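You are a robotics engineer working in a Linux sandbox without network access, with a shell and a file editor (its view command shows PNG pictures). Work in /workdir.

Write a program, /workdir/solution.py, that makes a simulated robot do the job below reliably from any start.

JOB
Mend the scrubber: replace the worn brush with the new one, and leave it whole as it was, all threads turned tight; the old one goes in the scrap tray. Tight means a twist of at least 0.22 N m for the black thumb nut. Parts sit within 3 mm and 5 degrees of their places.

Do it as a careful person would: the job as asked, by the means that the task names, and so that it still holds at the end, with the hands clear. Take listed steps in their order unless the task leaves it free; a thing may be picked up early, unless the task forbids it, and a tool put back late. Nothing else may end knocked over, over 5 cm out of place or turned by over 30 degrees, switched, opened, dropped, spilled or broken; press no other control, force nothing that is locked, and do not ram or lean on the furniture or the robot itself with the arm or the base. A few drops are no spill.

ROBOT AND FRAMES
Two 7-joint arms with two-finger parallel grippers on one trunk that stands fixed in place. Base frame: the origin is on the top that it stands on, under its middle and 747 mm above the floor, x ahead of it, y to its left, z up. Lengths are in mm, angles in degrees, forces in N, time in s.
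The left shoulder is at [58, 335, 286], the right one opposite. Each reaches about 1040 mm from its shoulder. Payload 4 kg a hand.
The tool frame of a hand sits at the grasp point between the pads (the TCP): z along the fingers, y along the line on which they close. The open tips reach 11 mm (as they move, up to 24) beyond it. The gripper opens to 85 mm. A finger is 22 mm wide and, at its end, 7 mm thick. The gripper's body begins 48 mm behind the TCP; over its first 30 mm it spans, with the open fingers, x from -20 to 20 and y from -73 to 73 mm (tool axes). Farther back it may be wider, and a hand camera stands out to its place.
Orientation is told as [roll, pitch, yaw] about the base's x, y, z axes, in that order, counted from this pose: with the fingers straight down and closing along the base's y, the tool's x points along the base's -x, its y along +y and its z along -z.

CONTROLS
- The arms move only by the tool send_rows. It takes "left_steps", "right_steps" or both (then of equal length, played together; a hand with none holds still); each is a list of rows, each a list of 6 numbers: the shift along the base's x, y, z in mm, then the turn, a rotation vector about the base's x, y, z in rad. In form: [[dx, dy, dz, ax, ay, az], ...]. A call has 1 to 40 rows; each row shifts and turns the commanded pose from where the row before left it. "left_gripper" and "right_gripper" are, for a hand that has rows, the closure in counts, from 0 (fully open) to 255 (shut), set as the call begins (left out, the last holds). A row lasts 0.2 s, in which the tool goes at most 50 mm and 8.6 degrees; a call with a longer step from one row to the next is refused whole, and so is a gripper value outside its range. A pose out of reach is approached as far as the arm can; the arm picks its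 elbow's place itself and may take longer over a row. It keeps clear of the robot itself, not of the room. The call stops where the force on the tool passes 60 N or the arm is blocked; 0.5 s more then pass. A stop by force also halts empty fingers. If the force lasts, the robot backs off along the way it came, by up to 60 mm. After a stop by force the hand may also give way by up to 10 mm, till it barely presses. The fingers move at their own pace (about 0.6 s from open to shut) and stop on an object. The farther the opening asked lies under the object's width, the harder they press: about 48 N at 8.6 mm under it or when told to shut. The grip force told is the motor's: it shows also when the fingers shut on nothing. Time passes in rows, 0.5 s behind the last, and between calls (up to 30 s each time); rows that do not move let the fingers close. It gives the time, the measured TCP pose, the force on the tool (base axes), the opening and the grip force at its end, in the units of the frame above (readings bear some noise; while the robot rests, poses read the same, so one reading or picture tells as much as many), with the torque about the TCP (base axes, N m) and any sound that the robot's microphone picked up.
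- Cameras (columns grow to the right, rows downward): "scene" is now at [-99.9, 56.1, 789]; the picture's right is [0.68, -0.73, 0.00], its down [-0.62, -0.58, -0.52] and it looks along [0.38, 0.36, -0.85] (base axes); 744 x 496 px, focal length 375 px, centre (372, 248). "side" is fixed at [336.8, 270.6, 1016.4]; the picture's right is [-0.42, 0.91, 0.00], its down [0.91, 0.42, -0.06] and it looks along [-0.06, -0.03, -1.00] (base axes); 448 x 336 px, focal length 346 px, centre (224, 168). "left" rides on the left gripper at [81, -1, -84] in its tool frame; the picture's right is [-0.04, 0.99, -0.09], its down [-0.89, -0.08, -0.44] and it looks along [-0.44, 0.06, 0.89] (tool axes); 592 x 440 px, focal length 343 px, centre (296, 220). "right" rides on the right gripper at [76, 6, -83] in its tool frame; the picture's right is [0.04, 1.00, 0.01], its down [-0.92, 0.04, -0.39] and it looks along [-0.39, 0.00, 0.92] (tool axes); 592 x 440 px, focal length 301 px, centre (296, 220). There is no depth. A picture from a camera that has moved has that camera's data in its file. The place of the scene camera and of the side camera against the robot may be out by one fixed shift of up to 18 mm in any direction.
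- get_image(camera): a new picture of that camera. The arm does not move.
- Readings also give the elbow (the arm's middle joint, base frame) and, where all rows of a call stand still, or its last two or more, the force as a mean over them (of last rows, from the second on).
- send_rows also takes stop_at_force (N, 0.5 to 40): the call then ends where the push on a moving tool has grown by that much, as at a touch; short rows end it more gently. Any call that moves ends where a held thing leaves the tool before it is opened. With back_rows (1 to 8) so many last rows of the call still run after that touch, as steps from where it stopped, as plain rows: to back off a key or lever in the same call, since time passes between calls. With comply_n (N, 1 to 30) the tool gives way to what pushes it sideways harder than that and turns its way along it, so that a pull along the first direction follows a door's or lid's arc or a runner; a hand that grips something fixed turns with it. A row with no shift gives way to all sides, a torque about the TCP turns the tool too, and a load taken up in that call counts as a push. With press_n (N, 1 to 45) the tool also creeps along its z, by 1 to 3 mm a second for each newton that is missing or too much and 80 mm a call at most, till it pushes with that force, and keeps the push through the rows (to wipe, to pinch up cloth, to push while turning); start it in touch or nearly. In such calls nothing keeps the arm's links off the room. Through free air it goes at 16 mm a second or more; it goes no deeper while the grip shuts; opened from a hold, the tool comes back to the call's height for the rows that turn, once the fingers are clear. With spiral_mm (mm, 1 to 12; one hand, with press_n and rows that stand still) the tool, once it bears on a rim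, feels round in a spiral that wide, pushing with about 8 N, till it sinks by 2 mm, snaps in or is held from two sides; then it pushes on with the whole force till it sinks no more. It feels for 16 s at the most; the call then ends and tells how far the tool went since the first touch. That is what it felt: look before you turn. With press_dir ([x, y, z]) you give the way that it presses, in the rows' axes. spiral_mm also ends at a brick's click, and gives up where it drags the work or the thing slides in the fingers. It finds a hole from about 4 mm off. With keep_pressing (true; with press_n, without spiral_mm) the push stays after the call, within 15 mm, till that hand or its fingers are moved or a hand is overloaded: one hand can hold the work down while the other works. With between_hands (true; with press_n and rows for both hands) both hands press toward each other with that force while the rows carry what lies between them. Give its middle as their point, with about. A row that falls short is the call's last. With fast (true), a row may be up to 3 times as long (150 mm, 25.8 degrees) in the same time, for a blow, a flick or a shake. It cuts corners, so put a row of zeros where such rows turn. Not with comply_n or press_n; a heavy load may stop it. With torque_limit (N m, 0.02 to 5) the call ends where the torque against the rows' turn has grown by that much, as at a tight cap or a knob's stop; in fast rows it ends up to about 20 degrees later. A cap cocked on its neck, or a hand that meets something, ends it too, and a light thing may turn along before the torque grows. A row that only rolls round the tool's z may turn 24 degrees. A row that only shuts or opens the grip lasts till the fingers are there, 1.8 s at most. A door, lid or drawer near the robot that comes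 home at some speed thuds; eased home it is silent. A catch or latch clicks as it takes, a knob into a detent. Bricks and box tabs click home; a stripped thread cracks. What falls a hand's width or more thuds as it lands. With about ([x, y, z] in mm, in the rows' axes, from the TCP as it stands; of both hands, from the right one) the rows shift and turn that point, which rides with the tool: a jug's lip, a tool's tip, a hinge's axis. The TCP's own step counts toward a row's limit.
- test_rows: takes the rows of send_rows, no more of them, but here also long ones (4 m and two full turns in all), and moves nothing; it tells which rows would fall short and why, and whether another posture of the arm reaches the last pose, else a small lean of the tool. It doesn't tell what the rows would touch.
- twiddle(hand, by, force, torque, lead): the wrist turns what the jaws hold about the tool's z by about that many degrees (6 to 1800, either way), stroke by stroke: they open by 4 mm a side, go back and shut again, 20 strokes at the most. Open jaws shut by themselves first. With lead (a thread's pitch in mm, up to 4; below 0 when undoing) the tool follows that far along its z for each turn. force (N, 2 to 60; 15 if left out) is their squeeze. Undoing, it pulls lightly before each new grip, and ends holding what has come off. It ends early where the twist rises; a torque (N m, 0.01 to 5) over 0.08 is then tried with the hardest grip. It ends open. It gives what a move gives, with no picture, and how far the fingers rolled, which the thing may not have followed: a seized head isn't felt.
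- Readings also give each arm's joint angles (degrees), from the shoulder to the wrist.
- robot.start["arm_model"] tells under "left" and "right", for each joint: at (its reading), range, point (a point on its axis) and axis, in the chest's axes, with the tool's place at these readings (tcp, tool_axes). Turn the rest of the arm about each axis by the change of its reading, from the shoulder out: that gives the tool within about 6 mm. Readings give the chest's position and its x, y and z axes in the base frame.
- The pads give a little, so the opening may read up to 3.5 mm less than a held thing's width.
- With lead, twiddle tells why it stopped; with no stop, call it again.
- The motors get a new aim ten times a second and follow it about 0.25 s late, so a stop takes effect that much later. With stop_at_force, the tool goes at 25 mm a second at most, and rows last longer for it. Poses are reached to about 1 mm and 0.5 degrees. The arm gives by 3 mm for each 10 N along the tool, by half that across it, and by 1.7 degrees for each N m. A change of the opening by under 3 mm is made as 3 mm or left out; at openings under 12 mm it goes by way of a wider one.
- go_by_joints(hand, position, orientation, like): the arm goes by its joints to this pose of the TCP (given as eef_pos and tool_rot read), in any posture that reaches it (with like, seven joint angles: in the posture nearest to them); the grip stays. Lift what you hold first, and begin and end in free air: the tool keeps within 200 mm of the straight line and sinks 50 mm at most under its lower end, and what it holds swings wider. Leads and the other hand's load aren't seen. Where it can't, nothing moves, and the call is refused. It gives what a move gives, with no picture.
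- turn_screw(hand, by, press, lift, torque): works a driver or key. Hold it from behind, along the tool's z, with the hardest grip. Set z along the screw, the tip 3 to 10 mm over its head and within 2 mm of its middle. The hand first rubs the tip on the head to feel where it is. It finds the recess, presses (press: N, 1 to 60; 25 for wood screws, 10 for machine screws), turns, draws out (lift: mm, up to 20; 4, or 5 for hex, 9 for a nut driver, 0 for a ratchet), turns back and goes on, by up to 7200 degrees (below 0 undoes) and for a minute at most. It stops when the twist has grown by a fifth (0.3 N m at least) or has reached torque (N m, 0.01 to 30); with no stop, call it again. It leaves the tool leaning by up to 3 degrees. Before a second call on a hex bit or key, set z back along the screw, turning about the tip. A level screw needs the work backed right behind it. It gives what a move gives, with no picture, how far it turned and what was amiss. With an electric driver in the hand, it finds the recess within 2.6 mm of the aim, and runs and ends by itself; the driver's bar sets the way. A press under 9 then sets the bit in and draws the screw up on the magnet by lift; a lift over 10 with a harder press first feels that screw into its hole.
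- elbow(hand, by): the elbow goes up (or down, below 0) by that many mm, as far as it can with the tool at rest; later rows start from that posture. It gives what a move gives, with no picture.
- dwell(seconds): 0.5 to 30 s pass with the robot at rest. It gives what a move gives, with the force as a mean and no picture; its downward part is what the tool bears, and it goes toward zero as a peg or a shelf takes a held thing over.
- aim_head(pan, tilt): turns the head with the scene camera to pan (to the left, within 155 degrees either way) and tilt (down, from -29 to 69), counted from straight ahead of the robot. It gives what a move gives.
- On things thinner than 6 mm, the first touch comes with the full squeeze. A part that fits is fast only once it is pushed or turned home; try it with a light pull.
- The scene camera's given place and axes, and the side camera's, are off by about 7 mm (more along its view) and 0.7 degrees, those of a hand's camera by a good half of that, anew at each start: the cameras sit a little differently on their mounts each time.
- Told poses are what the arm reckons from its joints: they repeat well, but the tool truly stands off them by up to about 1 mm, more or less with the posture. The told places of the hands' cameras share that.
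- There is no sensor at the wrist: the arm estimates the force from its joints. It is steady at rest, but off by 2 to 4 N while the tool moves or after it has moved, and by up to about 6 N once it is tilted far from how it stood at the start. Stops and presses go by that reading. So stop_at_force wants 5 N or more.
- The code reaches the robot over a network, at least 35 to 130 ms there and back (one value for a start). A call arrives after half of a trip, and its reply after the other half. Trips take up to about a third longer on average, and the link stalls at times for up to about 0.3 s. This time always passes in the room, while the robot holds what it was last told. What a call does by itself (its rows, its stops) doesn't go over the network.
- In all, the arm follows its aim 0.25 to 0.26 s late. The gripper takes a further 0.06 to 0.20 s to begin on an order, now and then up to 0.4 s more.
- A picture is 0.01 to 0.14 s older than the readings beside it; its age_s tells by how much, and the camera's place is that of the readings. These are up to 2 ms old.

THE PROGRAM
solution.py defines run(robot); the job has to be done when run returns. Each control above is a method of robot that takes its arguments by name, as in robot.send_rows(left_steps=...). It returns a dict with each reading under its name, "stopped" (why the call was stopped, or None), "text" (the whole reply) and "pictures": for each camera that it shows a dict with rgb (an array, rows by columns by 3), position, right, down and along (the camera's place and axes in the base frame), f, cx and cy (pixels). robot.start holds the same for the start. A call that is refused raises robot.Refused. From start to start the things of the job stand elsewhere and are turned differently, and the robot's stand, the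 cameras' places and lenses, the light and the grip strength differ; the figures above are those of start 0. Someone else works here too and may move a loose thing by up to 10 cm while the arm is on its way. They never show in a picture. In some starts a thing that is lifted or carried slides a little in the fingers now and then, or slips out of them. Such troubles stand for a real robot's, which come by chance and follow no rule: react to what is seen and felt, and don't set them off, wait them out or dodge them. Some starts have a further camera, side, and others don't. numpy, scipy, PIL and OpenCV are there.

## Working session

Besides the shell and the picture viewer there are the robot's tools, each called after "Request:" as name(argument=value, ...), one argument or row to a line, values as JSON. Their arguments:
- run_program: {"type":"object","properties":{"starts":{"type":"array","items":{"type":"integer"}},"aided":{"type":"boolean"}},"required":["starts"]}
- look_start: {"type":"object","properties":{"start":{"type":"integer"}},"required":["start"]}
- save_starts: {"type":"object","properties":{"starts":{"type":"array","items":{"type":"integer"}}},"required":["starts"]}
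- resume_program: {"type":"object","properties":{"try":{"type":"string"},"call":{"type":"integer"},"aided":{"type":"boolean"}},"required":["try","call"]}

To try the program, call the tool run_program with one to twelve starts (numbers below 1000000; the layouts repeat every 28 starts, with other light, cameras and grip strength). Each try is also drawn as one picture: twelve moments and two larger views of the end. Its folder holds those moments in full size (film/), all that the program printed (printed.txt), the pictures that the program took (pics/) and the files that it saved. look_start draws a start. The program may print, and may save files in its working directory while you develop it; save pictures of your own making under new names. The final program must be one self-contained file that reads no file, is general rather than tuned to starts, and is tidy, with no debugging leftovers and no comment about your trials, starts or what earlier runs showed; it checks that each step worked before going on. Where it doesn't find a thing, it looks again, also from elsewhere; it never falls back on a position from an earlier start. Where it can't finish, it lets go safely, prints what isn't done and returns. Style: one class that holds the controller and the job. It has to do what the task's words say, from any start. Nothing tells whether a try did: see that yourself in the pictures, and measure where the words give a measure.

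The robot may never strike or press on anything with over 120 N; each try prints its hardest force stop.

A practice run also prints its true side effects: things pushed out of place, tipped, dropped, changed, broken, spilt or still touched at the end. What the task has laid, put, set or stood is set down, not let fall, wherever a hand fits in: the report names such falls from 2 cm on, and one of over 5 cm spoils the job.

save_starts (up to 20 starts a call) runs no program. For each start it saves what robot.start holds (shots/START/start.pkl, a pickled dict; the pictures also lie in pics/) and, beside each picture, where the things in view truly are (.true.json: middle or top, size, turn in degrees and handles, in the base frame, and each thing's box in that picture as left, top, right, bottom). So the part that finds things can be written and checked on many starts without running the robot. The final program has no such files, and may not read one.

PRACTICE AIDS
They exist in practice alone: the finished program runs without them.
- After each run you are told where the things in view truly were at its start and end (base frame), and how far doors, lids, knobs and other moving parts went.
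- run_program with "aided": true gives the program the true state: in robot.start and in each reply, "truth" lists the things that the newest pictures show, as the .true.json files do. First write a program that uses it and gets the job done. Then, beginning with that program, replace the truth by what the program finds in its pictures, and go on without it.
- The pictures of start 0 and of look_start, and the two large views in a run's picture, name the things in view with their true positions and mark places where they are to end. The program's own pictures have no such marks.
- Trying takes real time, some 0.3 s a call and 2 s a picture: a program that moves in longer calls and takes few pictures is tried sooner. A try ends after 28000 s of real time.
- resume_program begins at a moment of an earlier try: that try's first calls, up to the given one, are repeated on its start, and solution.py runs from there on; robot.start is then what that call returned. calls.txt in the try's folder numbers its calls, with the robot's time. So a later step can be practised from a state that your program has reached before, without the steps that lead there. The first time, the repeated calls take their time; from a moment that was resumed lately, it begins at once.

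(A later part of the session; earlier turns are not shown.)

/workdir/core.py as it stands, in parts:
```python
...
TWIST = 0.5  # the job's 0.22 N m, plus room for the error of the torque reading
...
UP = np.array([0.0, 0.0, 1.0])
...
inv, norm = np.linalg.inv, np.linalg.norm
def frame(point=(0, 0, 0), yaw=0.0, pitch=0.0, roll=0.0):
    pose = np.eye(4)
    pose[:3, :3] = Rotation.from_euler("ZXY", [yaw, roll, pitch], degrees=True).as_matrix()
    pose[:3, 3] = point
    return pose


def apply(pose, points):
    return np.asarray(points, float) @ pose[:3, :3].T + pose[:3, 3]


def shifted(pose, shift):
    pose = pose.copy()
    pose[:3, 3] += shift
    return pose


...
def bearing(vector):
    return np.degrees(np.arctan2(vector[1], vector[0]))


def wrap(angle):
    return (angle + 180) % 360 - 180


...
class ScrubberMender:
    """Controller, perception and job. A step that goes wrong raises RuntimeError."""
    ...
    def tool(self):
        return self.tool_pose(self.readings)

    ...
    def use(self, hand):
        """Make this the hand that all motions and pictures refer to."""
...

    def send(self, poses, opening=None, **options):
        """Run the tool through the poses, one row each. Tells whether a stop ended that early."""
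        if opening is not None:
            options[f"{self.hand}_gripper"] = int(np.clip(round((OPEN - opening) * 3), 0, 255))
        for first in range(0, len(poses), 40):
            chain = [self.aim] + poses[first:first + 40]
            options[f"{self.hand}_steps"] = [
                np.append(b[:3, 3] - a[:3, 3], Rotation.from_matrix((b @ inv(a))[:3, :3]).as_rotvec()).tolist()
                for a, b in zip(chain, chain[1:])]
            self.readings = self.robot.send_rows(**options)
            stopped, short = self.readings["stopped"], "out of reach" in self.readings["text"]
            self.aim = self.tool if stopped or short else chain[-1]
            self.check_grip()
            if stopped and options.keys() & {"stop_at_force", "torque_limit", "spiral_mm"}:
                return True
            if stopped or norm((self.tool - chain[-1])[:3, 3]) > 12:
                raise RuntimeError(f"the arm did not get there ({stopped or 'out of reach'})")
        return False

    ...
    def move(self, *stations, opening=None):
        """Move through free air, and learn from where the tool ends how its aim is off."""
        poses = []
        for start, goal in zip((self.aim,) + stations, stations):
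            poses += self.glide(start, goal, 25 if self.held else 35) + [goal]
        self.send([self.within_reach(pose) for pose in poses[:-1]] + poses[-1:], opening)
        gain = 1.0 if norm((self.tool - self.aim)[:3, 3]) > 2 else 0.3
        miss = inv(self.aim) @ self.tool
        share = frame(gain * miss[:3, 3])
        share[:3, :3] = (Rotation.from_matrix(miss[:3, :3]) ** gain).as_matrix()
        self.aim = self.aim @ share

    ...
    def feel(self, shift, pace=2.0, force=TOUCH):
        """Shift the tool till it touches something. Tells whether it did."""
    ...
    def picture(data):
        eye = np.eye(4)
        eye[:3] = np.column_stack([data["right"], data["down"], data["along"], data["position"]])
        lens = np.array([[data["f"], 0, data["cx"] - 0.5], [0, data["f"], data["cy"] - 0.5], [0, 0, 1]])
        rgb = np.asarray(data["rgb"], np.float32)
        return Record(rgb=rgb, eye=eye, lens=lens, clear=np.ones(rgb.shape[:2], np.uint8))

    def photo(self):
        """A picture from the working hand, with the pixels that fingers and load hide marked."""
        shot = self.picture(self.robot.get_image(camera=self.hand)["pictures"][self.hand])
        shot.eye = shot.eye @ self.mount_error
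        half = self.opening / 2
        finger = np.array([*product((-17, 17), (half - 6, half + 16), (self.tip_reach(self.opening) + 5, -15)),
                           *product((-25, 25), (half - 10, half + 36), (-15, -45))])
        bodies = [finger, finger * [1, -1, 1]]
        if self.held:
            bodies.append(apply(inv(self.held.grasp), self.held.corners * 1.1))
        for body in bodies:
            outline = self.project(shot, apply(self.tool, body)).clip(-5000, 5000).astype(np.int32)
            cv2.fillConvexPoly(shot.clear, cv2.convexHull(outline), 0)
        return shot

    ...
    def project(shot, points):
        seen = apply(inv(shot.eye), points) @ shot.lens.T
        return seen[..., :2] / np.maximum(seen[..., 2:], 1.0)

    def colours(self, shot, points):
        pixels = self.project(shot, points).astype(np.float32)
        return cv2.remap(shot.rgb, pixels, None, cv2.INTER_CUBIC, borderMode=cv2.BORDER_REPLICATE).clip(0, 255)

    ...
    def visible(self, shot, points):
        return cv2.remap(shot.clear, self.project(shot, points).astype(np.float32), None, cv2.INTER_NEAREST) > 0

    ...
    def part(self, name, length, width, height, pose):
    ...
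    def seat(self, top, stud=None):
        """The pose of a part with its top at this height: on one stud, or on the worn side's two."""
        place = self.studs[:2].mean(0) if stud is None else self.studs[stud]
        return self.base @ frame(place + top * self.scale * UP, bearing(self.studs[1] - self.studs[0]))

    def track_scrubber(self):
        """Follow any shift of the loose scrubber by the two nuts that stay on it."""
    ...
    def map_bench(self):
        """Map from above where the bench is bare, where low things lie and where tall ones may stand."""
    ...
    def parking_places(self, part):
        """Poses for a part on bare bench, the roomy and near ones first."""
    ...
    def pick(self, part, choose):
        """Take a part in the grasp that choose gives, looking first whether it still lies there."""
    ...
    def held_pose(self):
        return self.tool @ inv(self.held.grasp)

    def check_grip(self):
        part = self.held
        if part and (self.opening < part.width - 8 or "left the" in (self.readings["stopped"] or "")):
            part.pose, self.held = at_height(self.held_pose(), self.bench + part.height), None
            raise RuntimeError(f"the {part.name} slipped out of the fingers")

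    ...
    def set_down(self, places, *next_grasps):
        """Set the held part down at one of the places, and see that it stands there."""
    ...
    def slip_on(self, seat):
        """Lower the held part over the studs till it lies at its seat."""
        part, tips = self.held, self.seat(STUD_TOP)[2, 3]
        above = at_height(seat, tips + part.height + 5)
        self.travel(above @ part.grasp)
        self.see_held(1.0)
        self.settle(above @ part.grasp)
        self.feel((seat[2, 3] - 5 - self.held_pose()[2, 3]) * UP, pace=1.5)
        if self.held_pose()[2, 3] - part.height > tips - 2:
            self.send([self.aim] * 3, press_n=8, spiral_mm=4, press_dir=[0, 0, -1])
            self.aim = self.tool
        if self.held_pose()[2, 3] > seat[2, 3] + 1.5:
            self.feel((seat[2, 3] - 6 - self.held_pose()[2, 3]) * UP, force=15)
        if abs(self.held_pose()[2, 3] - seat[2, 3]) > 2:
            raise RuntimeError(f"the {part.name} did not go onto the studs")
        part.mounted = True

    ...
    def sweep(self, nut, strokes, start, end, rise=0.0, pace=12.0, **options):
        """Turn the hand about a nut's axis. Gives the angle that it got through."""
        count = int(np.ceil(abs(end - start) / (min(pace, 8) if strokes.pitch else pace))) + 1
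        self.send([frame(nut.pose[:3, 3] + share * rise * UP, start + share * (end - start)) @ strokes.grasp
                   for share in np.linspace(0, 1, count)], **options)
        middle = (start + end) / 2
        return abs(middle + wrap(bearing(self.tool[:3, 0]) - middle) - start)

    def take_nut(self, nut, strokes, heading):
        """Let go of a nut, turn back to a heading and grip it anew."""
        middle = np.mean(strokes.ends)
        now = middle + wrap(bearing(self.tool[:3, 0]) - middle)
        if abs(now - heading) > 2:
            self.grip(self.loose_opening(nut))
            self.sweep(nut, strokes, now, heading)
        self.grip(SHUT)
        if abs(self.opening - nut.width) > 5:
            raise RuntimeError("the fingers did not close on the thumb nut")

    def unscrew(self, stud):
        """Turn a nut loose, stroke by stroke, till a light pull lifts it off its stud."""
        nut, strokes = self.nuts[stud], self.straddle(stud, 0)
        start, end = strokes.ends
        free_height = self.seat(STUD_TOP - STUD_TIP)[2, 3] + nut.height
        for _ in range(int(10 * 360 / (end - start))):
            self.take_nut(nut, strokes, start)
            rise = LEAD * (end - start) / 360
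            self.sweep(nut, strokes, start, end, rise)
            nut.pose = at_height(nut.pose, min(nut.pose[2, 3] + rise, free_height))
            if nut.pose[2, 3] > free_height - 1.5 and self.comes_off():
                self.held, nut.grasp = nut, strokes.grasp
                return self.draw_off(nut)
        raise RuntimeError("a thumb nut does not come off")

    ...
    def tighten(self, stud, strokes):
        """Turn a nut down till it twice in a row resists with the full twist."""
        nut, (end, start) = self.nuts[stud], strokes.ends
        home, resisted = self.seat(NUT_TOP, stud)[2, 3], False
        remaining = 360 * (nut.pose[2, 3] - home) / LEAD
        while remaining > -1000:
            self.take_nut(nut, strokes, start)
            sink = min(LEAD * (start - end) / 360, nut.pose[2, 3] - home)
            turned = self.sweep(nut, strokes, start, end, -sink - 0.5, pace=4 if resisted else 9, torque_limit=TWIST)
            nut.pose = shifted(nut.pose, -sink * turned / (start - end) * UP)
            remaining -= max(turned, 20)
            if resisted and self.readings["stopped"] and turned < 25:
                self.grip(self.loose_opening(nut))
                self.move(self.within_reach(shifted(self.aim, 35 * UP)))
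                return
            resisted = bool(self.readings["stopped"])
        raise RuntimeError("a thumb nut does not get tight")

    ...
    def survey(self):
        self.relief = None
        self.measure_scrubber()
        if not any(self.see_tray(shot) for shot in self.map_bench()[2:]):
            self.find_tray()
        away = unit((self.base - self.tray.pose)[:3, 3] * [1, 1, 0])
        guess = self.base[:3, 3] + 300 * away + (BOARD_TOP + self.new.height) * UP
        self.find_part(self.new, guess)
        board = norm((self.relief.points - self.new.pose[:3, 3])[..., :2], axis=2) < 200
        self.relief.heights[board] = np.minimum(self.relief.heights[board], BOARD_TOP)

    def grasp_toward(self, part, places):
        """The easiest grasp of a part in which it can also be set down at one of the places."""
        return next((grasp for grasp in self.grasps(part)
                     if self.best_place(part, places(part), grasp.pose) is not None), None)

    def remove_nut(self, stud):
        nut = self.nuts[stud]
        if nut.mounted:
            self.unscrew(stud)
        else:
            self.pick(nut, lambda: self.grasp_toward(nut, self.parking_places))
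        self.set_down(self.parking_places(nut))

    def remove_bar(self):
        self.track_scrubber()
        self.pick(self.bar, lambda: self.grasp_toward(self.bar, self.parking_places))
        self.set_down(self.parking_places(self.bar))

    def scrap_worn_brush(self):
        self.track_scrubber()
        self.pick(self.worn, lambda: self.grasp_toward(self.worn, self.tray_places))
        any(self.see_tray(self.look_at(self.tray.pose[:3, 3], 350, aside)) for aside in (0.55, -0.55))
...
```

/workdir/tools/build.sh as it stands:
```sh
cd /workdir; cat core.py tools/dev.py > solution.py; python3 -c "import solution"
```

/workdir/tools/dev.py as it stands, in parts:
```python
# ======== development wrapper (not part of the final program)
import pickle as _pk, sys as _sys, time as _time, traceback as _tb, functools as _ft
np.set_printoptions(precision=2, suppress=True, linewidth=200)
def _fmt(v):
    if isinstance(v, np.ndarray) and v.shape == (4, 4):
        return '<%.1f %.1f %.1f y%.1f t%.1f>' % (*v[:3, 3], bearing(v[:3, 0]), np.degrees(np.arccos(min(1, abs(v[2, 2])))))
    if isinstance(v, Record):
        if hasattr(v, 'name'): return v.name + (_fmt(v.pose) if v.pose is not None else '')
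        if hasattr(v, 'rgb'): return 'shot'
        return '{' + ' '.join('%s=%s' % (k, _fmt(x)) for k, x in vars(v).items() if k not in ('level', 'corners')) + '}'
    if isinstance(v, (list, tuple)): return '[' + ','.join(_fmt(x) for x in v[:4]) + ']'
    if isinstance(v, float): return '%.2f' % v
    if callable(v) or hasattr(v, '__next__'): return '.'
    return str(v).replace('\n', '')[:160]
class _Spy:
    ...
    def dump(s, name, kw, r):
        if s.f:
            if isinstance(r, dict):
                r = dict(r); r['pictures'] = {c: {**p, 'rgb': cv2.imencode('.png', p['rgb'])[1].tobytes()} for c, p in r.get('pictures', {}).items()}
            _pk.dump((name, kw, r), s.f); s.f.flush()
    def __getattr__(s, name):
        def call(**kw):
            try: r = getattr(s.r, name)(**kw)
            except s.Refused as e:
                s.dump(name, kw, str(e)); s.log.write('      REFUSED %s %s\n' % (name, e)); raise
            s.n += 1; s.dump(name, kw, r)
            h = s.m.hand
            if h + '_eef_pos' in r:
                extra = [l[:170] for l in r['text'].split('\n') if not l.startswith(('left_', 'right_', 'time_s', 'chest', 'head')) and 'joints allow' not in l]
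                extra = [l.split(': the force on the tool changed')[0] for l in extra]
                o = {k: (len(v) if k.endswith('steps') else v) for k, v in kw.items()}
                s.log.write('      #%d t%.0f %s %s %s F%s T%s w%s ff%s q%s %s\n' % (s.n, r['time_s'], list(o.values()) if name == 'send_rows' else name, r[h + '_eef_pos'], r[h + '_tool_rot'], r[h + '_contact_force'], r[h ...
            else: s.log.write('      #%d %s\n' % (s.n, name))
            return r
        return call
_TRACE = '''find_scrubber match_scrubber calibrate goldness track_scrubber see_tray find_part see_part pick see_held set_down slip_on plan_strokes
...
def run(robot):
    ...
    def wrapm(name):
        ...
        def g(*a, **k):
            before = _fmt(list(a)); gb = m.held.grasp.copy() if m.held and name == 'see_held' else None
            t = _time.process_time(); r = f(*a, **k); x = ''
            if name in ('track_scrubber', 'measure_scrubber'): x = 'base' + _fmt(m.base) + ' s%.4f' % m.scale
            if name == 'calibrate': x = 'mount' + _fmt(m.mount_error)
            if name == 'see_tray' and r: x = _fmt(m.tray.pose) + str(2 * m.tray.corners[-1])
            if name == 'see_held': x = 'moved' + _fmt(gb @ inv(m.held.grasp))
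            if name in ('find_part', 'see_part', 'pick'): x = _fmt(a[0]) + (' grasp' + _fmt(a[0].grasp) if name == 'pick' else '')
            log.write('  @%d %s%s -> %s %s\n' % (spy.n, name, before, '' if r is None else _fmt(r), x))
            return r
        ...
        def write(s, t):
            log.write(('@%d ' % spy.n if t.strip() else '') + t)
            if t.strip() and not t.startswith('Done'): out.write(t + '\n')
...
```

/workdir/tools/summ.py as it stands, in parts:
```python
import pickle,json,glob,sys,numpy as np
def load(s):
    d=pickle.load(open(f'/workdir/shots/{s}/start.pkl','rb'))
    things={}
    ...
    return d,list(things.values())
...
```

```bash
cd /workdir && grep -E '#(12[0-9]|13[0-9]|15[5-9]|16[0-9]|17[0-2]|409) ' runs/009*/log.txt | cut -c7-175
```

```text
#120 t232 [75, 9] [499.7, -338.5, 146.5] [-0.2, 0.1, 78.7] F[0.7, 1.9, 0.2] T0.01 w60.5 ff0 q[6, 28, 11, 102, -6, 50, -94] 
#121 get_image
#122 t233 [126, 2] [500.4, -337.3, 114.0] [0.2, 0.1, 78.7] F[-1.0, 0.9, 0.6] T0.08 w43.2 ff0 q[6, 31, 10, 104, -7, 46, -93] 
#123 t235 [6.0, 6] [500.8, -336.9, 96.4] [0.1, 0.1, 78.8] F[-0.1, 1.1, 0.7] T0.07 w43.2 ff0 q[6, 33, 10, 105, -8, 43, -93] 
#124 t236 [255, 1] [500.8, -337.0, 96.6] [0.1, 0.1, 78.6] F[-3.0, 0.6, 2.3] T-0.05 w28.1 ff55 q[6, 33, 10, 105, -8, 43, -93] 
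#125 t241 [18] [500.6, -338.7, 97.0] [0.5, -0.1, -80.9] F[-2.3, -0.6, 3.0] T-0.02 w28.1 ff54 q[-30, 42, -45, 104, 38, 50, 66] 
#126 t242 [126, 1] [500.9, -337.5, 96.8] [0.2, 0.2, -80.9] F[0.6, 1.6, -0.3] T0.06 w42.9 ff0 q[-30, 42, -45, 104, 38, 50, 66] 
#127 t246 [18] [500.4, -337.1, 96.6] [-0.2, -0.1, 78.5] F[-0.6, 1.5, 0.4] T-0.06 w42.9 ff0 q[5, 33, 9, 105, -8, 42, -93] 
#128 t248 [255, 1] [500.7, -337.2, 96.6] [-0.1, -0.2, 78.7] F[-1.6, 1.4, 0.3] T0.05 w28.9 ff55 q[5, 33, 9, 105, -8, 42, -93] 
#129 t252 [18] [500.8, -338.5, 97.1] [-0.3, -0.1, -81.3] F[-0.2, -1.8, 1.3] T-0.1 w28.9 ff55 q[-30, 42, -45, 103, 38, 51, 66] 
#130 t253 [126, 1] [500.3, -337.1, 95.9] [0.0, 0.4, -81.3] F[0.0, 1.4, 0.7] T-0.03 w43.5 ff0 q[-30, 42, -45, 104, 38, 51, 66] 
#131 t257 [18] [501.0, -337.2, 96.0] [0.0, 0.0, 78.5] F[0.1, 1.0, 1.6] T0.08 w43.5 ff0 q[5, 33, 9, 105, -7, 42, -94] 
#132 t259 [255, 1] [500.8, -337.3, 96.0] [0.0, 0.0, 78.6] F[0.2, 1.0, 1.7] T0.1 w28.9 ff54 q[5, 33, 9, 105, -7, 42, -93] 
#133 t263 [18] [500.7, -338.2, 96.4] [-0.3, 0.0, -80.9] F[-2.2, -1.9, -0.8] T-0.18 w28.4 ff54 q[-30, 42, -46, 103, 38, 51, 66] 
#134 t264 [126, 1] [501.3, -337.4, 96.4] [0.1, -0.2, -81.3] F[-0.9, 2.0, 1.2] T-0.1 w43.2 ff0 q[-30, 42, -46, 104, 38, 51, 65] 
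#135 t268 [18] [500.5, -337.1, 96.2] [0.0, 0.0, 78.6] F[0.3, 1.4, -0.1] T0.03 w43.2 ff0 q[5, 33, 9, 105, -8, 42, -93] 
#136 t269 [255, 1] [500.8, -337.1, 96.3] [-0.1, 0.0, 78.6] F[0.3, 1.1, 0.2] T0.03 w28.1 ff55 q[5, 33, 9, 105, -8, 42, -93] 
#137 t274 [18] [500.8, -338.5, 97.1] [-0.1, -0.1, -81.3] F[-1.0, -2.2, 2.7] T0.01 w28.1 ff56 q[-30, 42, -45, 103, 38, 51, 66] 
#138 t275 [126, 1] [501.0, -337.2, 96.7] [0.2, 0.3, -81.3] F[0.1, 0.2, 0.6] T0.0 w42.9 ff0 q[-30, 42, -45, 104, 38, 50, 66] 
#139 t279 [18] [500.8, -337.0, 96.6] [0.0, -0.2, 78.6] F[0.2, 0.9, 0.2] T-0.03 w42.9 ff0 q[5, 33, 9, 105, -7, 42, -94] 
#155 t323 [18] [500.4, -337.3, 96.2] [0.0, -0.1, 78.3] F[0.0, 0.8, 1.0] T-0.08 w43.2 ff0 q[5, 33, 9, 105, -8, 42, -94] 
#156 t324 [255, 1] [500.8, -337.3, 96.5] [0.0, -0.1, 78.4] F[-0.4, 1.1, 0.9] T-0.07 w28.9 ff55 q[5, 33, 9, 105, -8, 42, -94] 
#157 t329 [18] [500.6, -338.4, 97.2] [0.0, -0.2, -81.4] F[-3.4, 0.3, 4.3] T-0.12 w28.9 ff55 q[-30, 42, -45, 104, 38, 51, 66] 
#158 t330 [3] [500.6, -338.4, 97.2] [0.0, -0.2, -81.5] F[0.0, -0.5, -2.6] T-0.06 w28.9 ff55 q[-30, 42, -45, 104, 38, 51, 66] 
#159 t331 [1] [500.6, -338.4, 97.2] [0.0, -0.2, -81.5] F[-1.8, -0.8, 4.0] T-0.07 w28.9 ff55 q[-30, 42, -45, 104, 38, 51, 66] 
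#160 t332 [126, 1] [500.1, -336.9, 96.1] [0.0, -0.2, -81.5] F[-0.6, 0.7, 1.4] T-0.07 w43.2 ff0 q[-30, 42, -45, 104, 38, 51, 65] 
#161 t336 [18] [500.4, -337.4, 96.5] [-0.1, -0.2, 78.5] F[-0.6, 1.2, 1.2] T-0.02 w43.2 ff0 q[5, 33, 9, 105, -8, 42, -93] 
#162 t337 [255, 1] [500.6, -337.3, 96.3] [-0.1, -0.1, 78.6] F[-0.2, 0.9, 1.4] T-0.07 w27.5 ff54 q[5, 33, 9, 105, -8, 42, -93] 
#163 t341 [18] [500.5, -338.0, 96.8] [0.0, -0.1, -81.3] F[-0.5, -0.1, 0.2] T-0.02 w27.5 ff55 q[-30, 42, -45, 104, 38, 51, 66] 
#164 t342 [3] [500.5, -338.0, 96.8] [0.0, -0.1, -81.3] F[0.6, -0.6, -4.1] T-0.01 w27.5 ff54 q[-30, 42, -45, 104, 38, 51, 66] 
#165 t343 [1] [500.5, -338.0, 96.8] [0.0, -0.1, -81.3] F[-0.6, -0.7, 0.2] T0.01 w27.5 ff55 q[-30, 42, -45, 104, 38, 51, 66] 
#166 t344 [126, 1] [501.0, -337.1, 96.1] [0.0, -0.1, -81.8] F[0.5, 1.9, 0.6] T0.0 w43.5 ff0 q[-30, 42, -45, 104, 38, 51, 65] 
#167 t348 [18] [501.3, -336.9, 96.6] [-0.1, 0.1, 78.5] F[-0.8, -0.2, 0.4] T-0.07 w43.5 ff0 q[6, 33, 10, 105, -8, 42, -94] 
#168 t350 [255, 1] [500.7, -337.1, 96.5] [0.0, 0.1, 78.3] F[-1.1, 0.8, 0.3] T-0.02 w28.4 ff55 q[6, 33, 10, 105, -8, 43, -94] 
#169 t354 [18] [501.0, -338.2, 96.5] [-0.2, -0.1, -81.5] F[-2.0, -0.9, 1.7] T-0.05 w28.4 ff55 q[-30, 42, -45, 103, 38, 51, 66] 
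#170 t355 [3] [501.1, -337.8, 98.6] [-0.2, -0.1, -81.7] F[-1.1, -1.4, 0.3] T-0.05 w28.4 ff54 q[-30, 42, -46, 103, 38, 52, 66] 
#171 t356 [3] [500.6, -337.4, 101.0] [0.1, 0.1, -81.6] F[-0.9, 2.3, -0.9] T0.0 w28.4 ff54 q[-30, 42, -46, 103, 38, 51, 66] 
#172 t358 [12, 4] [500.5, -337.7, 116.1] [0.1, 0.1, -81.6] F[-0.2, 2.3, -0.9] T-0.07 w28.4 ff55 q[-31, 40, -47, 102, 36, 53, 67] 
#409 t870 [0.5, 24] [505.6, -342.9, 91.0] [0.0, 0.1, 132.0] F[0.1, 2.7, -0.4] T-0.11 w28.9 ff55 q[8, 34, 14, 104, -12, 43, -36] ['stopped in row 19 (right hand): the tor
```

```bash
cd /workdir
cat > tools/replay.py <<'E'
"""Offline access to a run's pictures, with the readings before each."""
import re, json, glob, sys, numpy as np, cv2
sys.path.insert(0, '/workdir')
def load(run):
    d = glob.glob('/workdir/runs/%s*' % run)[0]
    def pic(f):
        j = json.load(open(f[:-4] + '.json')); j['rgb'] = cv2.imread(f)[..., ::-1].copy(); j['file'] = f; return j
    files = sorted([f for f in glob.glob(d + '/pics/*.png') if not f.split('/')[-1].startswith('000')], key=lambda f: int(f.split('/')[-1].split('_')[0]))
    out, last, k = {}, None, 0
    for l in open(d + '/log.txt'):
        m = re.match(r'\s+#(\d+) get_image', l)
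        if m:
            out[int(m[1])] = (files[k], last); k += 1; continue
        m = re.search(r'#\d+ t\d+ .*?(\[[-\d., ]+\]) (\[[-\d., ]+\]) F.* w([\d.]+)', l)
        if m: last = dict(pos=eval(m[1]), rot=eval(m[2]), w=float(m[3]))
    return d, out, pic
E
cat > tmp/a.py <<'E'
import sys; sys.path.insert(0,'/workdir/tools'); sys.path.insert(0,'/workdir')
from replay import *
from core import *
np.set_printoptions(precision=2, suppress=True)
d,P,pic=load('009')
ims=[]
for n in (263,266,354,357,372,375):
    f,r=P[n]; p=pic(f); s=ScrubberMender.picture(p)
    T=frame(r['pos']); T[:3,:3]=Rotation.from_euler('xyz',r['rot'],degrees=True).as_matrix()@np.diag([-1.,1,-1])
    B=inv(T)@s.eye
    print(n,f,r,B[:3,3],B[:3,2],p['age_s'])
    c=ScrubberMender.project(s,apply(T,[0,0,12.6])).astype(int)
    im=p['rgb'][c[1]-70:c[1]+70,c[0]-70:c[0]+70]
    im=(255*(im/255.)**0.6).astype(np.uint8)
    ims.append(cv2.resize(im,(420,420),interpolation=cv2.INTER_CUBIC)); print(c,im.shape)
cv2.imwrite('tmp/m1.png',np.vstack([np.hstack(ims[0::2]),np.hstack(ims[1::2])])[...,::-1])
E
python3 tmp/a.py
```

```text
263 /workdir/runs/009_start1/pics/306_right.png {'pos': [438.5, -439.5, 20.7], 'rot': [0.0, 0.1, 120.0], 'w': 28.9} [ 81.01  -3.08 -78.26] [-0.4  -0.01  0.92] 0.03
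[301 330] (140, 140, 3)
266 /workdir/runs/009_start1/pics/309_right.png {'pos': [586.6, -286.2, 112.8], 'rot': [-0.1, -0.1, 174.7], 'w': 28.9} [ 81.04  -3.05 -78.24] [-0.4  -0.01  0.92] 0.032
[300 331] (140, 140, 3)
354 /workdir/runs/009_start1/pics/403_right.png {'pos': [494.2, -210.0, 20.8], 'rot': [-0.1, -0.1, 139.5], 'w': 28.9} [ 81.23  -2.95 -78.24] [-0.4  -0.01  0.92] 0.045
[300 331] (140, 140, 3)
357 /workdir/runs/009_start1/pics/406_right.png {'pos': [499.0, -338.0, 113.1], 'rot': [0.2, 0.0, -81.2], 'w': 28.9} [ 80.66  -2.42 -78.41] [-0.4  -0.01  0.92] 0.028
[298 328] (140, 140, 3)
372 /workdir/runs/009_start1/pics/422_right.png {'pos': [437.6, -437.3, 19.7], 'rot': [0.2, 0.1, 120.5], 'w': 28.1} [ 81.28  -3.11 -78.27] [-0.4  -0.01  0.92] 0.048
[301 331] (140, 140, 3)
375 /workdir/runs/009_start1/pics/425_right.png {'pos': [499.2, -337.4, 111.4], 'rot': [0.0, -0.1, -81.4], 'w': 28.1} [ 81.22  -2.97 -78.64] [-0.4  -0.01  0.92] 0.025
[299 329] (140, 140, 3)
```

View /workdir/tmp/m1.png

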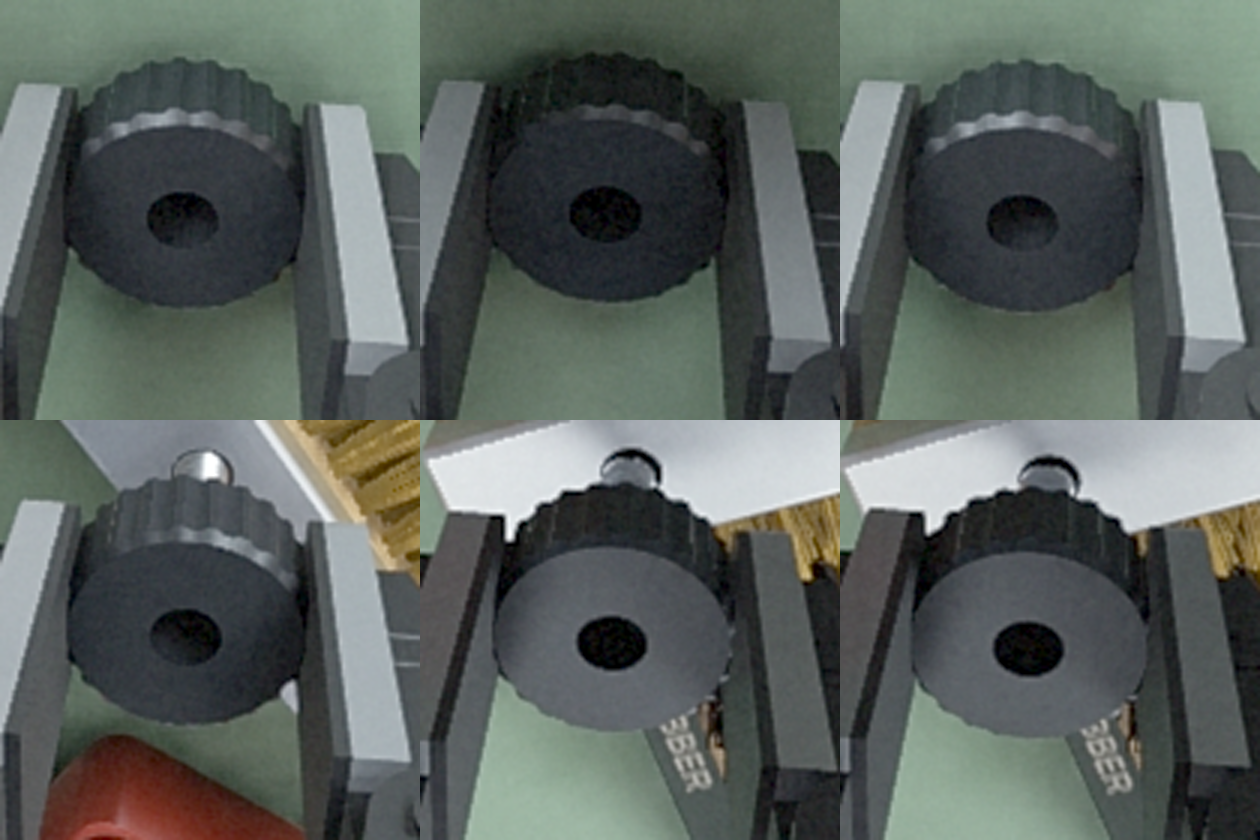

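```bash
cd /workdir && cat > tmp/a.py <<'E'
import sys,pickle; sys.path.insert(0,'/workdir/tools'); sys.path.insert(0,'/workdir')
from replay import *
from core import *
import summ
np.set_printoptions(precision=2, suppress=True)
d,P,pic=load('009')
st=summ.load(1)[0]
m=ScrubberMender(Record(start=st)); m.use('right')
m.mount_error=frame([3.2,-1.3,-2.3],-0.6); m.scale=.9685; m.bench=-9.6; m.base=frame([591,-392,-9.6],-148.7)
it=iter([25,27,29,31,33])
def look_at(*a,**k):
    f,r=P[next(it)]
    m.readings={'right_eef_pos':r['pos'],'right_tool_rot':r['rot'],'right_gripper_width':r['w']}
    m.robot.get_image=lambda camera:{'pictures':{'right':pic(f)}}
    return m.photo()
m.look_at=look_at
shots=m.map_bench()
tiles=[cv2.resize((m.colours(s,m.relief.points)*m.visible(s,m.relief.points)[...,None]).astype(np.uint8),(416,416)) for s in shots]
h=m.relief.heights; tiles.append(cv2.resize(np.dstack([(h>100)*255,(h>0)*150,h*0]).astype(np.uint8),(416,416),interpolation=0))
cv2.imwrite('tmp/m1.png',np.vstack([np.hstack(tiles[:3]),np.hstack(tiles[3:])])[...,::-1])
E
python3 tmp/a.py | tail -3
```

```text
(no output)
```

View /workdir/tmp/m1.png

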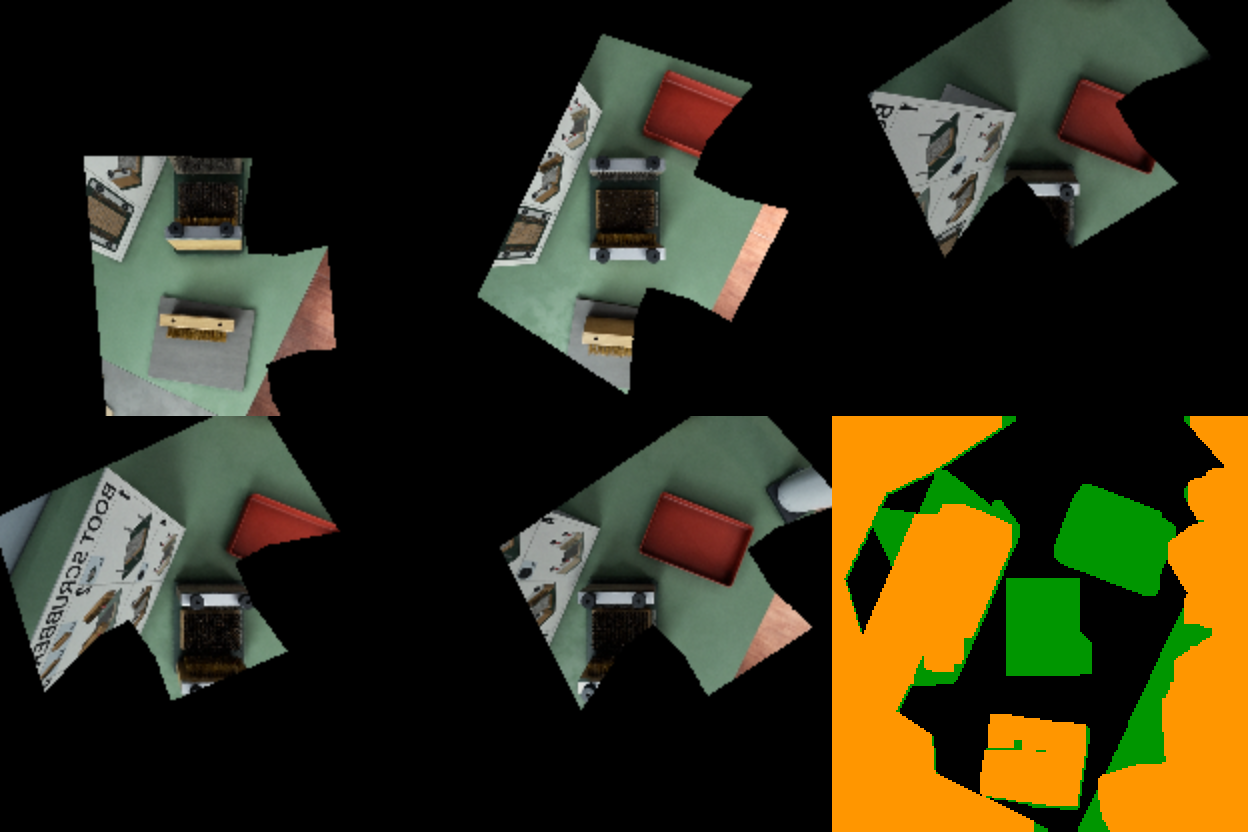

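```bash
cd /workdir && cat > tmp/a.py <<'E'
import sys,pickle; sys.path.insert(0,'/workdir/tools'); sys.path.insert(0,'/workdir')
from core import *
import summ
np.set_printoptions(precision=0, suppress=True)
st,T=summ.load(1)
print(type(T)); 
for t in (T if isinstance(T,list) else T.values()): print(str(t)[:200])
E
python3 tmp/a.py | tail -20; cat tools/summ.py | head -20
```

```text
<class 'list'>
{'name': 'scrubber base', 'centre': [590.0, -392.0, 34.0], 'size': [231.0, 173.0, 87.0], 'yaw': -59.0, 'tilt': 0, 'foot_top_z': [-9.0, 78.0], 'box': [0, 61, 162, 243]}
{'name': 'new brush', 'centre': [754.0, -635.0, 28.0], 'size': [50.0, 158.0, 56.0], 'yaw': -54.0, 'tilt': 0, 'foot_top_z': [0.0, 56.0]}
{'name': 'clamp bar', 'centre': [543.0, -312.0, 62.0], 'size': [25.0, 158.0, 10.0], 'yaw': -59.0, 'tilt': 0, 'foot_top_z': [58.0, 67.0], 'box': [3, 68, 136, 209]}
{'name': 'side brush', 'centre': [631.0, -460.0, 30.0], 'size': [50.0, 158.0, 56.0], 'yaw': 121.0, 'tilt': 0, 'foot_top_z': [2.0, 58.0], 'box': [0, 177, 58, 254]}
{'name': 'clamp bar', 'centre': [638.0, -471.0, 62.0], 'size': [25.0, 158.0, 10.0], 'yaw': 121.0, 'tilt': 0, 'foot_top_z': [58.0, 67.0], 'box': [0, 230, 29, 265]}
{'name': 'black thumb nut', 'centre': [500.0, -338.0, 76.0], 'size': [29.0, 29.0, 17.0], 'yaw': -59.0, 'tilt': 0, 'foot_top_z': [67.0, 84.0], 'box': [4, 87, 46, 121]}
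{'name': 'black thumb nut', 'centre': [586.0, -287.0, 77.0], 'size': [29.0, 29.0, 17.0], 'yaw': -127.0, 'tilt': 0, 'foot_top_z': [68.0, 85.0], 'box': [84, 175, 117, 203]}
{'name': 'black thumb nut', 'centre': [595.0, -497.0, 76.0], 'size': [29.0, 29.0, 17.0], 'yaw': -59.0, 'tilt': 0, 'foot_top_z': [67.0, 84.0]}
{'name': 'black thumb nut', 'centre': [681.0, -446.0, 76.0], 'size': [29.0, 29.0, 17.0], 'yaw': -59.0, 'tilt': 0, 'foot_top_z': [67.0, 84.0], 'box': [0, 242, 7, 259]}
{'name': 'worn brush', 'centre': [547.0, -318.0, 30.0], 'size': [39.0, 158.0, 56.0], 'yaw': -59.0, 'tilt': 0, 'foot_top_z': [2.0, 58.0], 'box': [28, 68, 154, 197]}
{'name': 'scrub scrap', 'top': [330.0, -299.0, -5.0], 'size': [147.0, 226.0], 'yaw': -38.0}
{'name': 'boot scrubber leaflet', 'centre': [735.0, -201.0, 119.0], 'size': [406.0, 186.0, 257.0], 'yaw': -36.0, 'tilt': 0, 'foot_top_z': [-9.0, 248.0], 'box': [101, 121, 340, 440]}
{'name': 'scrap tray', 'centre': [330.0, -299.0, 7.0], 'size': [153.0, 232.0, 32.0], 'yaw': -38.0, 'tilt': 0, 'foot_top_z': [-9.0, 23.0], 'box': [51, 0, 182, 63]}
import pickle,json,glob,sys,numpy as np
def load(s):
    d=pickle.load(open(f'/workdir/shots/{s}/start.pkl','rb'))
    things={}
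    for f in glob.glob(f'/workdir/shots/{s}/pics/*.true.json'):
        for t in json.load(open(f))['things']:
            things[(t['name'],tuple(t.get('centre',t.get('top',[0]))))]=t
    return d,list(things.values())
if __name__=='__main__':
  for s in range(28):
    d,T=load(s)
    g=lambda n:[t for t in T if t['name']==n]
    def f(n):
        if not g(n): return '-'
        t=g(n)[0]; return '(%d,%d|%d)'%(t['centre'][0],t['centre'][1],t.get('yaw',999))
    b=g('scrubber base')[0]
    print(s,'side' in d['pictures'],'base',f('scrubber base'),b['size'][0],b['foot_top_z'][0],'worn',f('worn brush'),'new',f('new brush'),g('new brush') and g('new brush')[0].get('tilt'),'board',f('spares board'),'tray',f('scrap tray'),'leaf',f('boot scrubber leaflet'),{t['name'] for t in T}-{'scrubber base','worn brush','new brush','spares board','scrap tray','boot scrubber leaflet','black thumb nut','clamp bar','side brush','scrub scrap'} or '')
```

```bash
cd /workdir && cat > tmp/a.py <<'E'
import sys,pickle; sys.path.insert(0,'/workdir/tools'); sys.path.insert(0,'/workdir')
from core import *
import summ
np.set_printoptions(precision=0, suppress=True)
def rect(t): return frame([*t['centre'][:2],0],t['yaw']),np.array(t['size'][:2])/2
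def dist(p,t):
    F,h=rect(t); q=abs(apply(inv(F),[*p[:2],0])[:2])-h; return norm(q.clip(0))
for s in range(28):
    st,T=summ.load(s)
    g=lambda n:[t for t in T if t['name']==n]
    n,b,l=g('new brush')[0],g('spares board')[0],g('boot scrubber leaflet')[0]
    F,h=rect(n); B,hb=rect(b)
    print(s,'leaf-brush %.0f'%dist(n['centre'],l),'board in brush',apply(inv(F),B[:3,3])[:2],wrap(b['yaw']-n['yaw']),b['size'][:2],'board-leaf %.0f'%min(dist(apply(B,[i*hb[0],j*hb[1],0]),l) for i in (-1,0,1) for j in (-1,0,1)),'nutz',sorted(t['foot_top_z'][1] for t in g('black thumb nut')))
E
python3 tmp/a.py
```

```text
Traceback (most recent call last):
  File "/workdir/tmp/a.py", line 11, in <module>
    n,b,l=g('new brush')[0],g('spares board')[0],g('boot scrubber leaflet')[0]
                                                 ~~~~~~~~~~~~~~~~~~~~~~~~~~^^^
IndexError: list index out of range
```

```bash
cd /workdir && sed -i "s/^    n,b,l=/    if not (g('boot scrubber leaflet') and g('spares board') and g('new brush')): continue\n    n,b,l=/" tmp/a.py && python3 tmp/a.py
```

```text
4 leaf-brush 223 board in brush [ 5. -2.] 123.0 [197.0, 237.0] board-leaf 104 nutz [98.0, 98.0, 98.0, 98.0]
8 leaf-brush 226 board in brush [-19.  13.] 176.0 [212.0, 224.0] board-leaf 112 nutz [102.0, 102.0, 102.0, 102.0]
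16 leaf-brush 256 board in brush [-18.  18.] 76.0 [210.0, 222.0] board-leaf 119 nutz [83.0, 83.0, 83.0, 85.0]
20 leaf-brush 311 board in brush [16. -1.] 35.0 [209.0, 242.0] board-leaf 187 nutz [97.0, 97.0, 97.0, 98.0]
24 leaf-brush 209 board in brush [-11.   7.] 108.0 [218.0, 232.0] board-leaf 80 nutz [94.0, 94.0, 95.0, 95.0]
25 leaf-brush 341 board in brush [ 8. 11.] 170.0 [203.0, 252.0] board-leaf 221 nutz [100.0, 100.0, 100.0, 100.0]
26 leaf-brush 297 board in brush [ 9. 12.] 83.0 [210.0, 240.0] board-leaf 178 nutz [83.0, 83.0, 83.0, 85.0]
```

```bash
cd /workdir && cp core.py tmp/core_v1.py && cat > tmp/ed.py <<'E'
def edit(pairs, path='/workdir/core.py'):
    s = open(path).read()
    for a, b in pairs:
        assert s.count(a) == 1, (s.count(a), a)
        s = s.replace(a, b)
    open(path, 'w').write(s)
E
cat > tmp/e1.py <<'E'
from ed import edit
edit([
('''            options[f"{self.hand}_steps"] = [
                np.append(b[:3, 3] - a[:3, 3], Rotation.from_matrix((b @ inv(a))[:3, :3]).as_rotvec()).tolist()
                for a, b in zip(chain, chain[1:])]
''','''            shifts = np.diff(np.round([pose[:3, 3] for pose in chain], 1), axis=0)  # rows count in 0.1 mm
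            turns = Rotation.from_matrix([b[:3, :3] @ a[:3, :3].T for a, b in zip(chain, chain[1:])]).as_rotvec()
            options[f"{self.hand}_steps"] = np.hstack([shifts, turns]).tolist()
'''),
('''        """Move through free air, and learn from where the tool ends how its aim is off."""
''','''        """Move through free air by way of the stations."""
'''),
('''poses[-1:], opening)
        gain =''','''poses[-1:], opening)
        self.trim_aim()

    def trim_aim(self):
        """Learn from where the free tool stands how its aim is off."""
        gain ='''),
('''        shot = self.picture(self.robot.get_image(camera=self.hand)["pictures"][self.hand])
''','''        self.readings = self.robot.dwell(seconds=0.5)
        self.check_grip()
        shot = self.picture(self.robot.get_image(camera=self.hand)["pictures"][self.hand])
'''),
('''        self.feel((seat[2, 3] - 5 - self.held_pose()[2, 3]) * UP, pace=1.5)
        if self.held_pose()[2, 3] - part.height > tips - 2:
            self.send([self.aim] * 3, press_n=8, spiral_mm=4, press_dir=[0, 0, -1])
            self.aim = self.tool
        if self.held_pose()[2, 3] > seat[2, 3] + 1.5:
            self.feel((seat[2, 3] - 6 - self.held_pose()[2, 3]) * UP, force=15)
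        if abs(self.held_pose()[2, 3] - seat[2, 3]) > 2:
''','''
        def lack():
            return self.held_pose()[2, 3] - seat[2, 3]

        self.feel(-(lack() + 5) * UP, pace=1.5)
        if lack() > 1.5:
            self.feel(-(lack() + 7) * UP, pace=1, force=12)
        if lack() > tips + part.height - seat[2, 3] - 2:
            self.send([self.aim] * 3, press_n=8, spiral_mm=4, press_dir=[0, 0, -1])
            self.aim = self.tool
            self.feel(-(lack() + 8) * UP, force=10)
        if abs(lack()) > 2:
'''),
('''        """Turn the hand about a nut's axis. Gives the angle that it got through."""
''','''        """Turn the hand about a nut's axis."""
'''),
('''**options)
        middle = (start + end) / 2
        return abs(middle + wrap(bearing(self.tool[:3, 0]) - middle) - start)
''','''**options)

    def stroke(self, nut, strokes, start, end, rise, **options):
        """Turn a gripped nut, and learn its true axis from how the hand is led. Gives the angle turned."""
        before = self.tool @ inv(strokes.grasp)
        self.sweep(nut, strokes, start, end, rise, **options)
        after, middle = self.tool @ inv(strokes.grasp), (start + end) / 2
        turned = middle + wrap(bearing(after[:3, 0]) - middle) - start
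        if abs(turned) > 80:
            turn = frame(yaw=turned)[:2, :2]
            axis = np.linalg.solve(np.eye(2) - turn, after[:2, 3] - turn @ before[:2, 3])
            nut.pose = shifted(nut.pose, np.append((axis - nut.pose[:2, 3]).clip(-3, 3) * 0.7, 0))
        return abs(turned)
'''),
('''            self.sweep(nut, strokes, now, heading)
''','''            self.sweep(nut, strokes, now, heading)
            self.trim_aim()
'''),
('''            self.sweep(nut, strokes, start, end, rise)
''','''            self.stroke(nut, strokes, start, end, rise)
'''),
('''turned = self.sweep(nut, strokes, start, end, -sink - 0.5, pace=4 if resisted else 9, torque_limit=TWIST)''',
 '''turned = self.stroke(nut, strokes, start, end, -sink - 0.5, pace=4 if resisted else 9, torque_limit=TWIST)'''),
('''        if nut.mounted:
            self.unscrew(stud)
        else:
            self.pick(nut, lambda: self.grasp_toward(nut, self.parking_places))
        self.set_down(self.parking_places(nut))

    def remove_bar(self):
        self.track_scrubber()
''','''        if nut.mounted:
            self.unscrew(stud)
        else:
            self.pick(nut, lambda: self.grasp_toward(nut, self.parking_places))
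        axis = nut.pose[:3, 3]
        self.set_down(self.parking_places(nut))
        self.track_scrubber()
        felt = apply(inv(self.base), axis) * [1, 1, 0]
        if norm(felt - self.studs[stud]) < 2.5:
            self.studs[stud] = felt

    def remove_bar(self):
        self.track_scrubber()
'''),
('axis=2) < 200\n','axis=2) < 185\n'),
])
edit([
("""r = dict(r); r['pictures'] = {c: {**p, 'rgb': cv2.imencode('.png', p['rgb'])[1].tobytes()} for c, p in r.get('pictures', {}).items()}""",
 """r = dict(r); r['pictures'] = {c: {**p, 'rgb': None} for c, p in (r.get('pictures') or {}).items()}"""),
("""            if h + '_eef_pos' in r:""","""            if name == 'dwell' and 'sound' not in r['text']: s.log.write('      #%d dwell %s %s\\n' % (s.n, r[h + '_eef_pos'], r[h + '_tool_rot']))
            elif h + '_eef_pos' in r:"""),
("""            if name == 'calibrate': x =""","""            if name == 'unscrew': x = _fmt(m.nuts[a[0]]) + ' seat' + _fmt(m.seat(0, a[0]))
            if name == 'calibrate': r0 = r; r = None
            if name == 'calibrate': x ="""),
("""            return r
        setattr(m, name, g)""","""            return r0 if name == 'calibrate' else r
        setattr(m, name, g)
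    attempt = m.attempt
    def snap(step, *a):
        with open('state%03d.pkl' % spy.n, 'wb') as f:
            st = {k: v for k, v in vars(m).items() if k not in ('robot', 'readings') and not callable(v)}
            if m.relief: st['relief'] = Record(**{**vars(m.relief), 'points': m.relief.points.astype(np.float32), 'heights': m.relief.heights.astype(np.float32)})
            f.write(_zl.compress(_pk.dumps(st)))
        return attempt(step, *a)
    m.attempt = snap"""),
("functools as _ft","zlib as _zl"),
("if isinstance(v, (list, tuple))","if isinstance(v, np.ndarray) and v.size > 4: return '..'\n    if isinstance(v, (list, tuple))"),
],'/workdir/tools/dev.py')
E
cd tmp && python3 e1.py && cd .. && sh tools/build.sh
```

```text
(no output)
```

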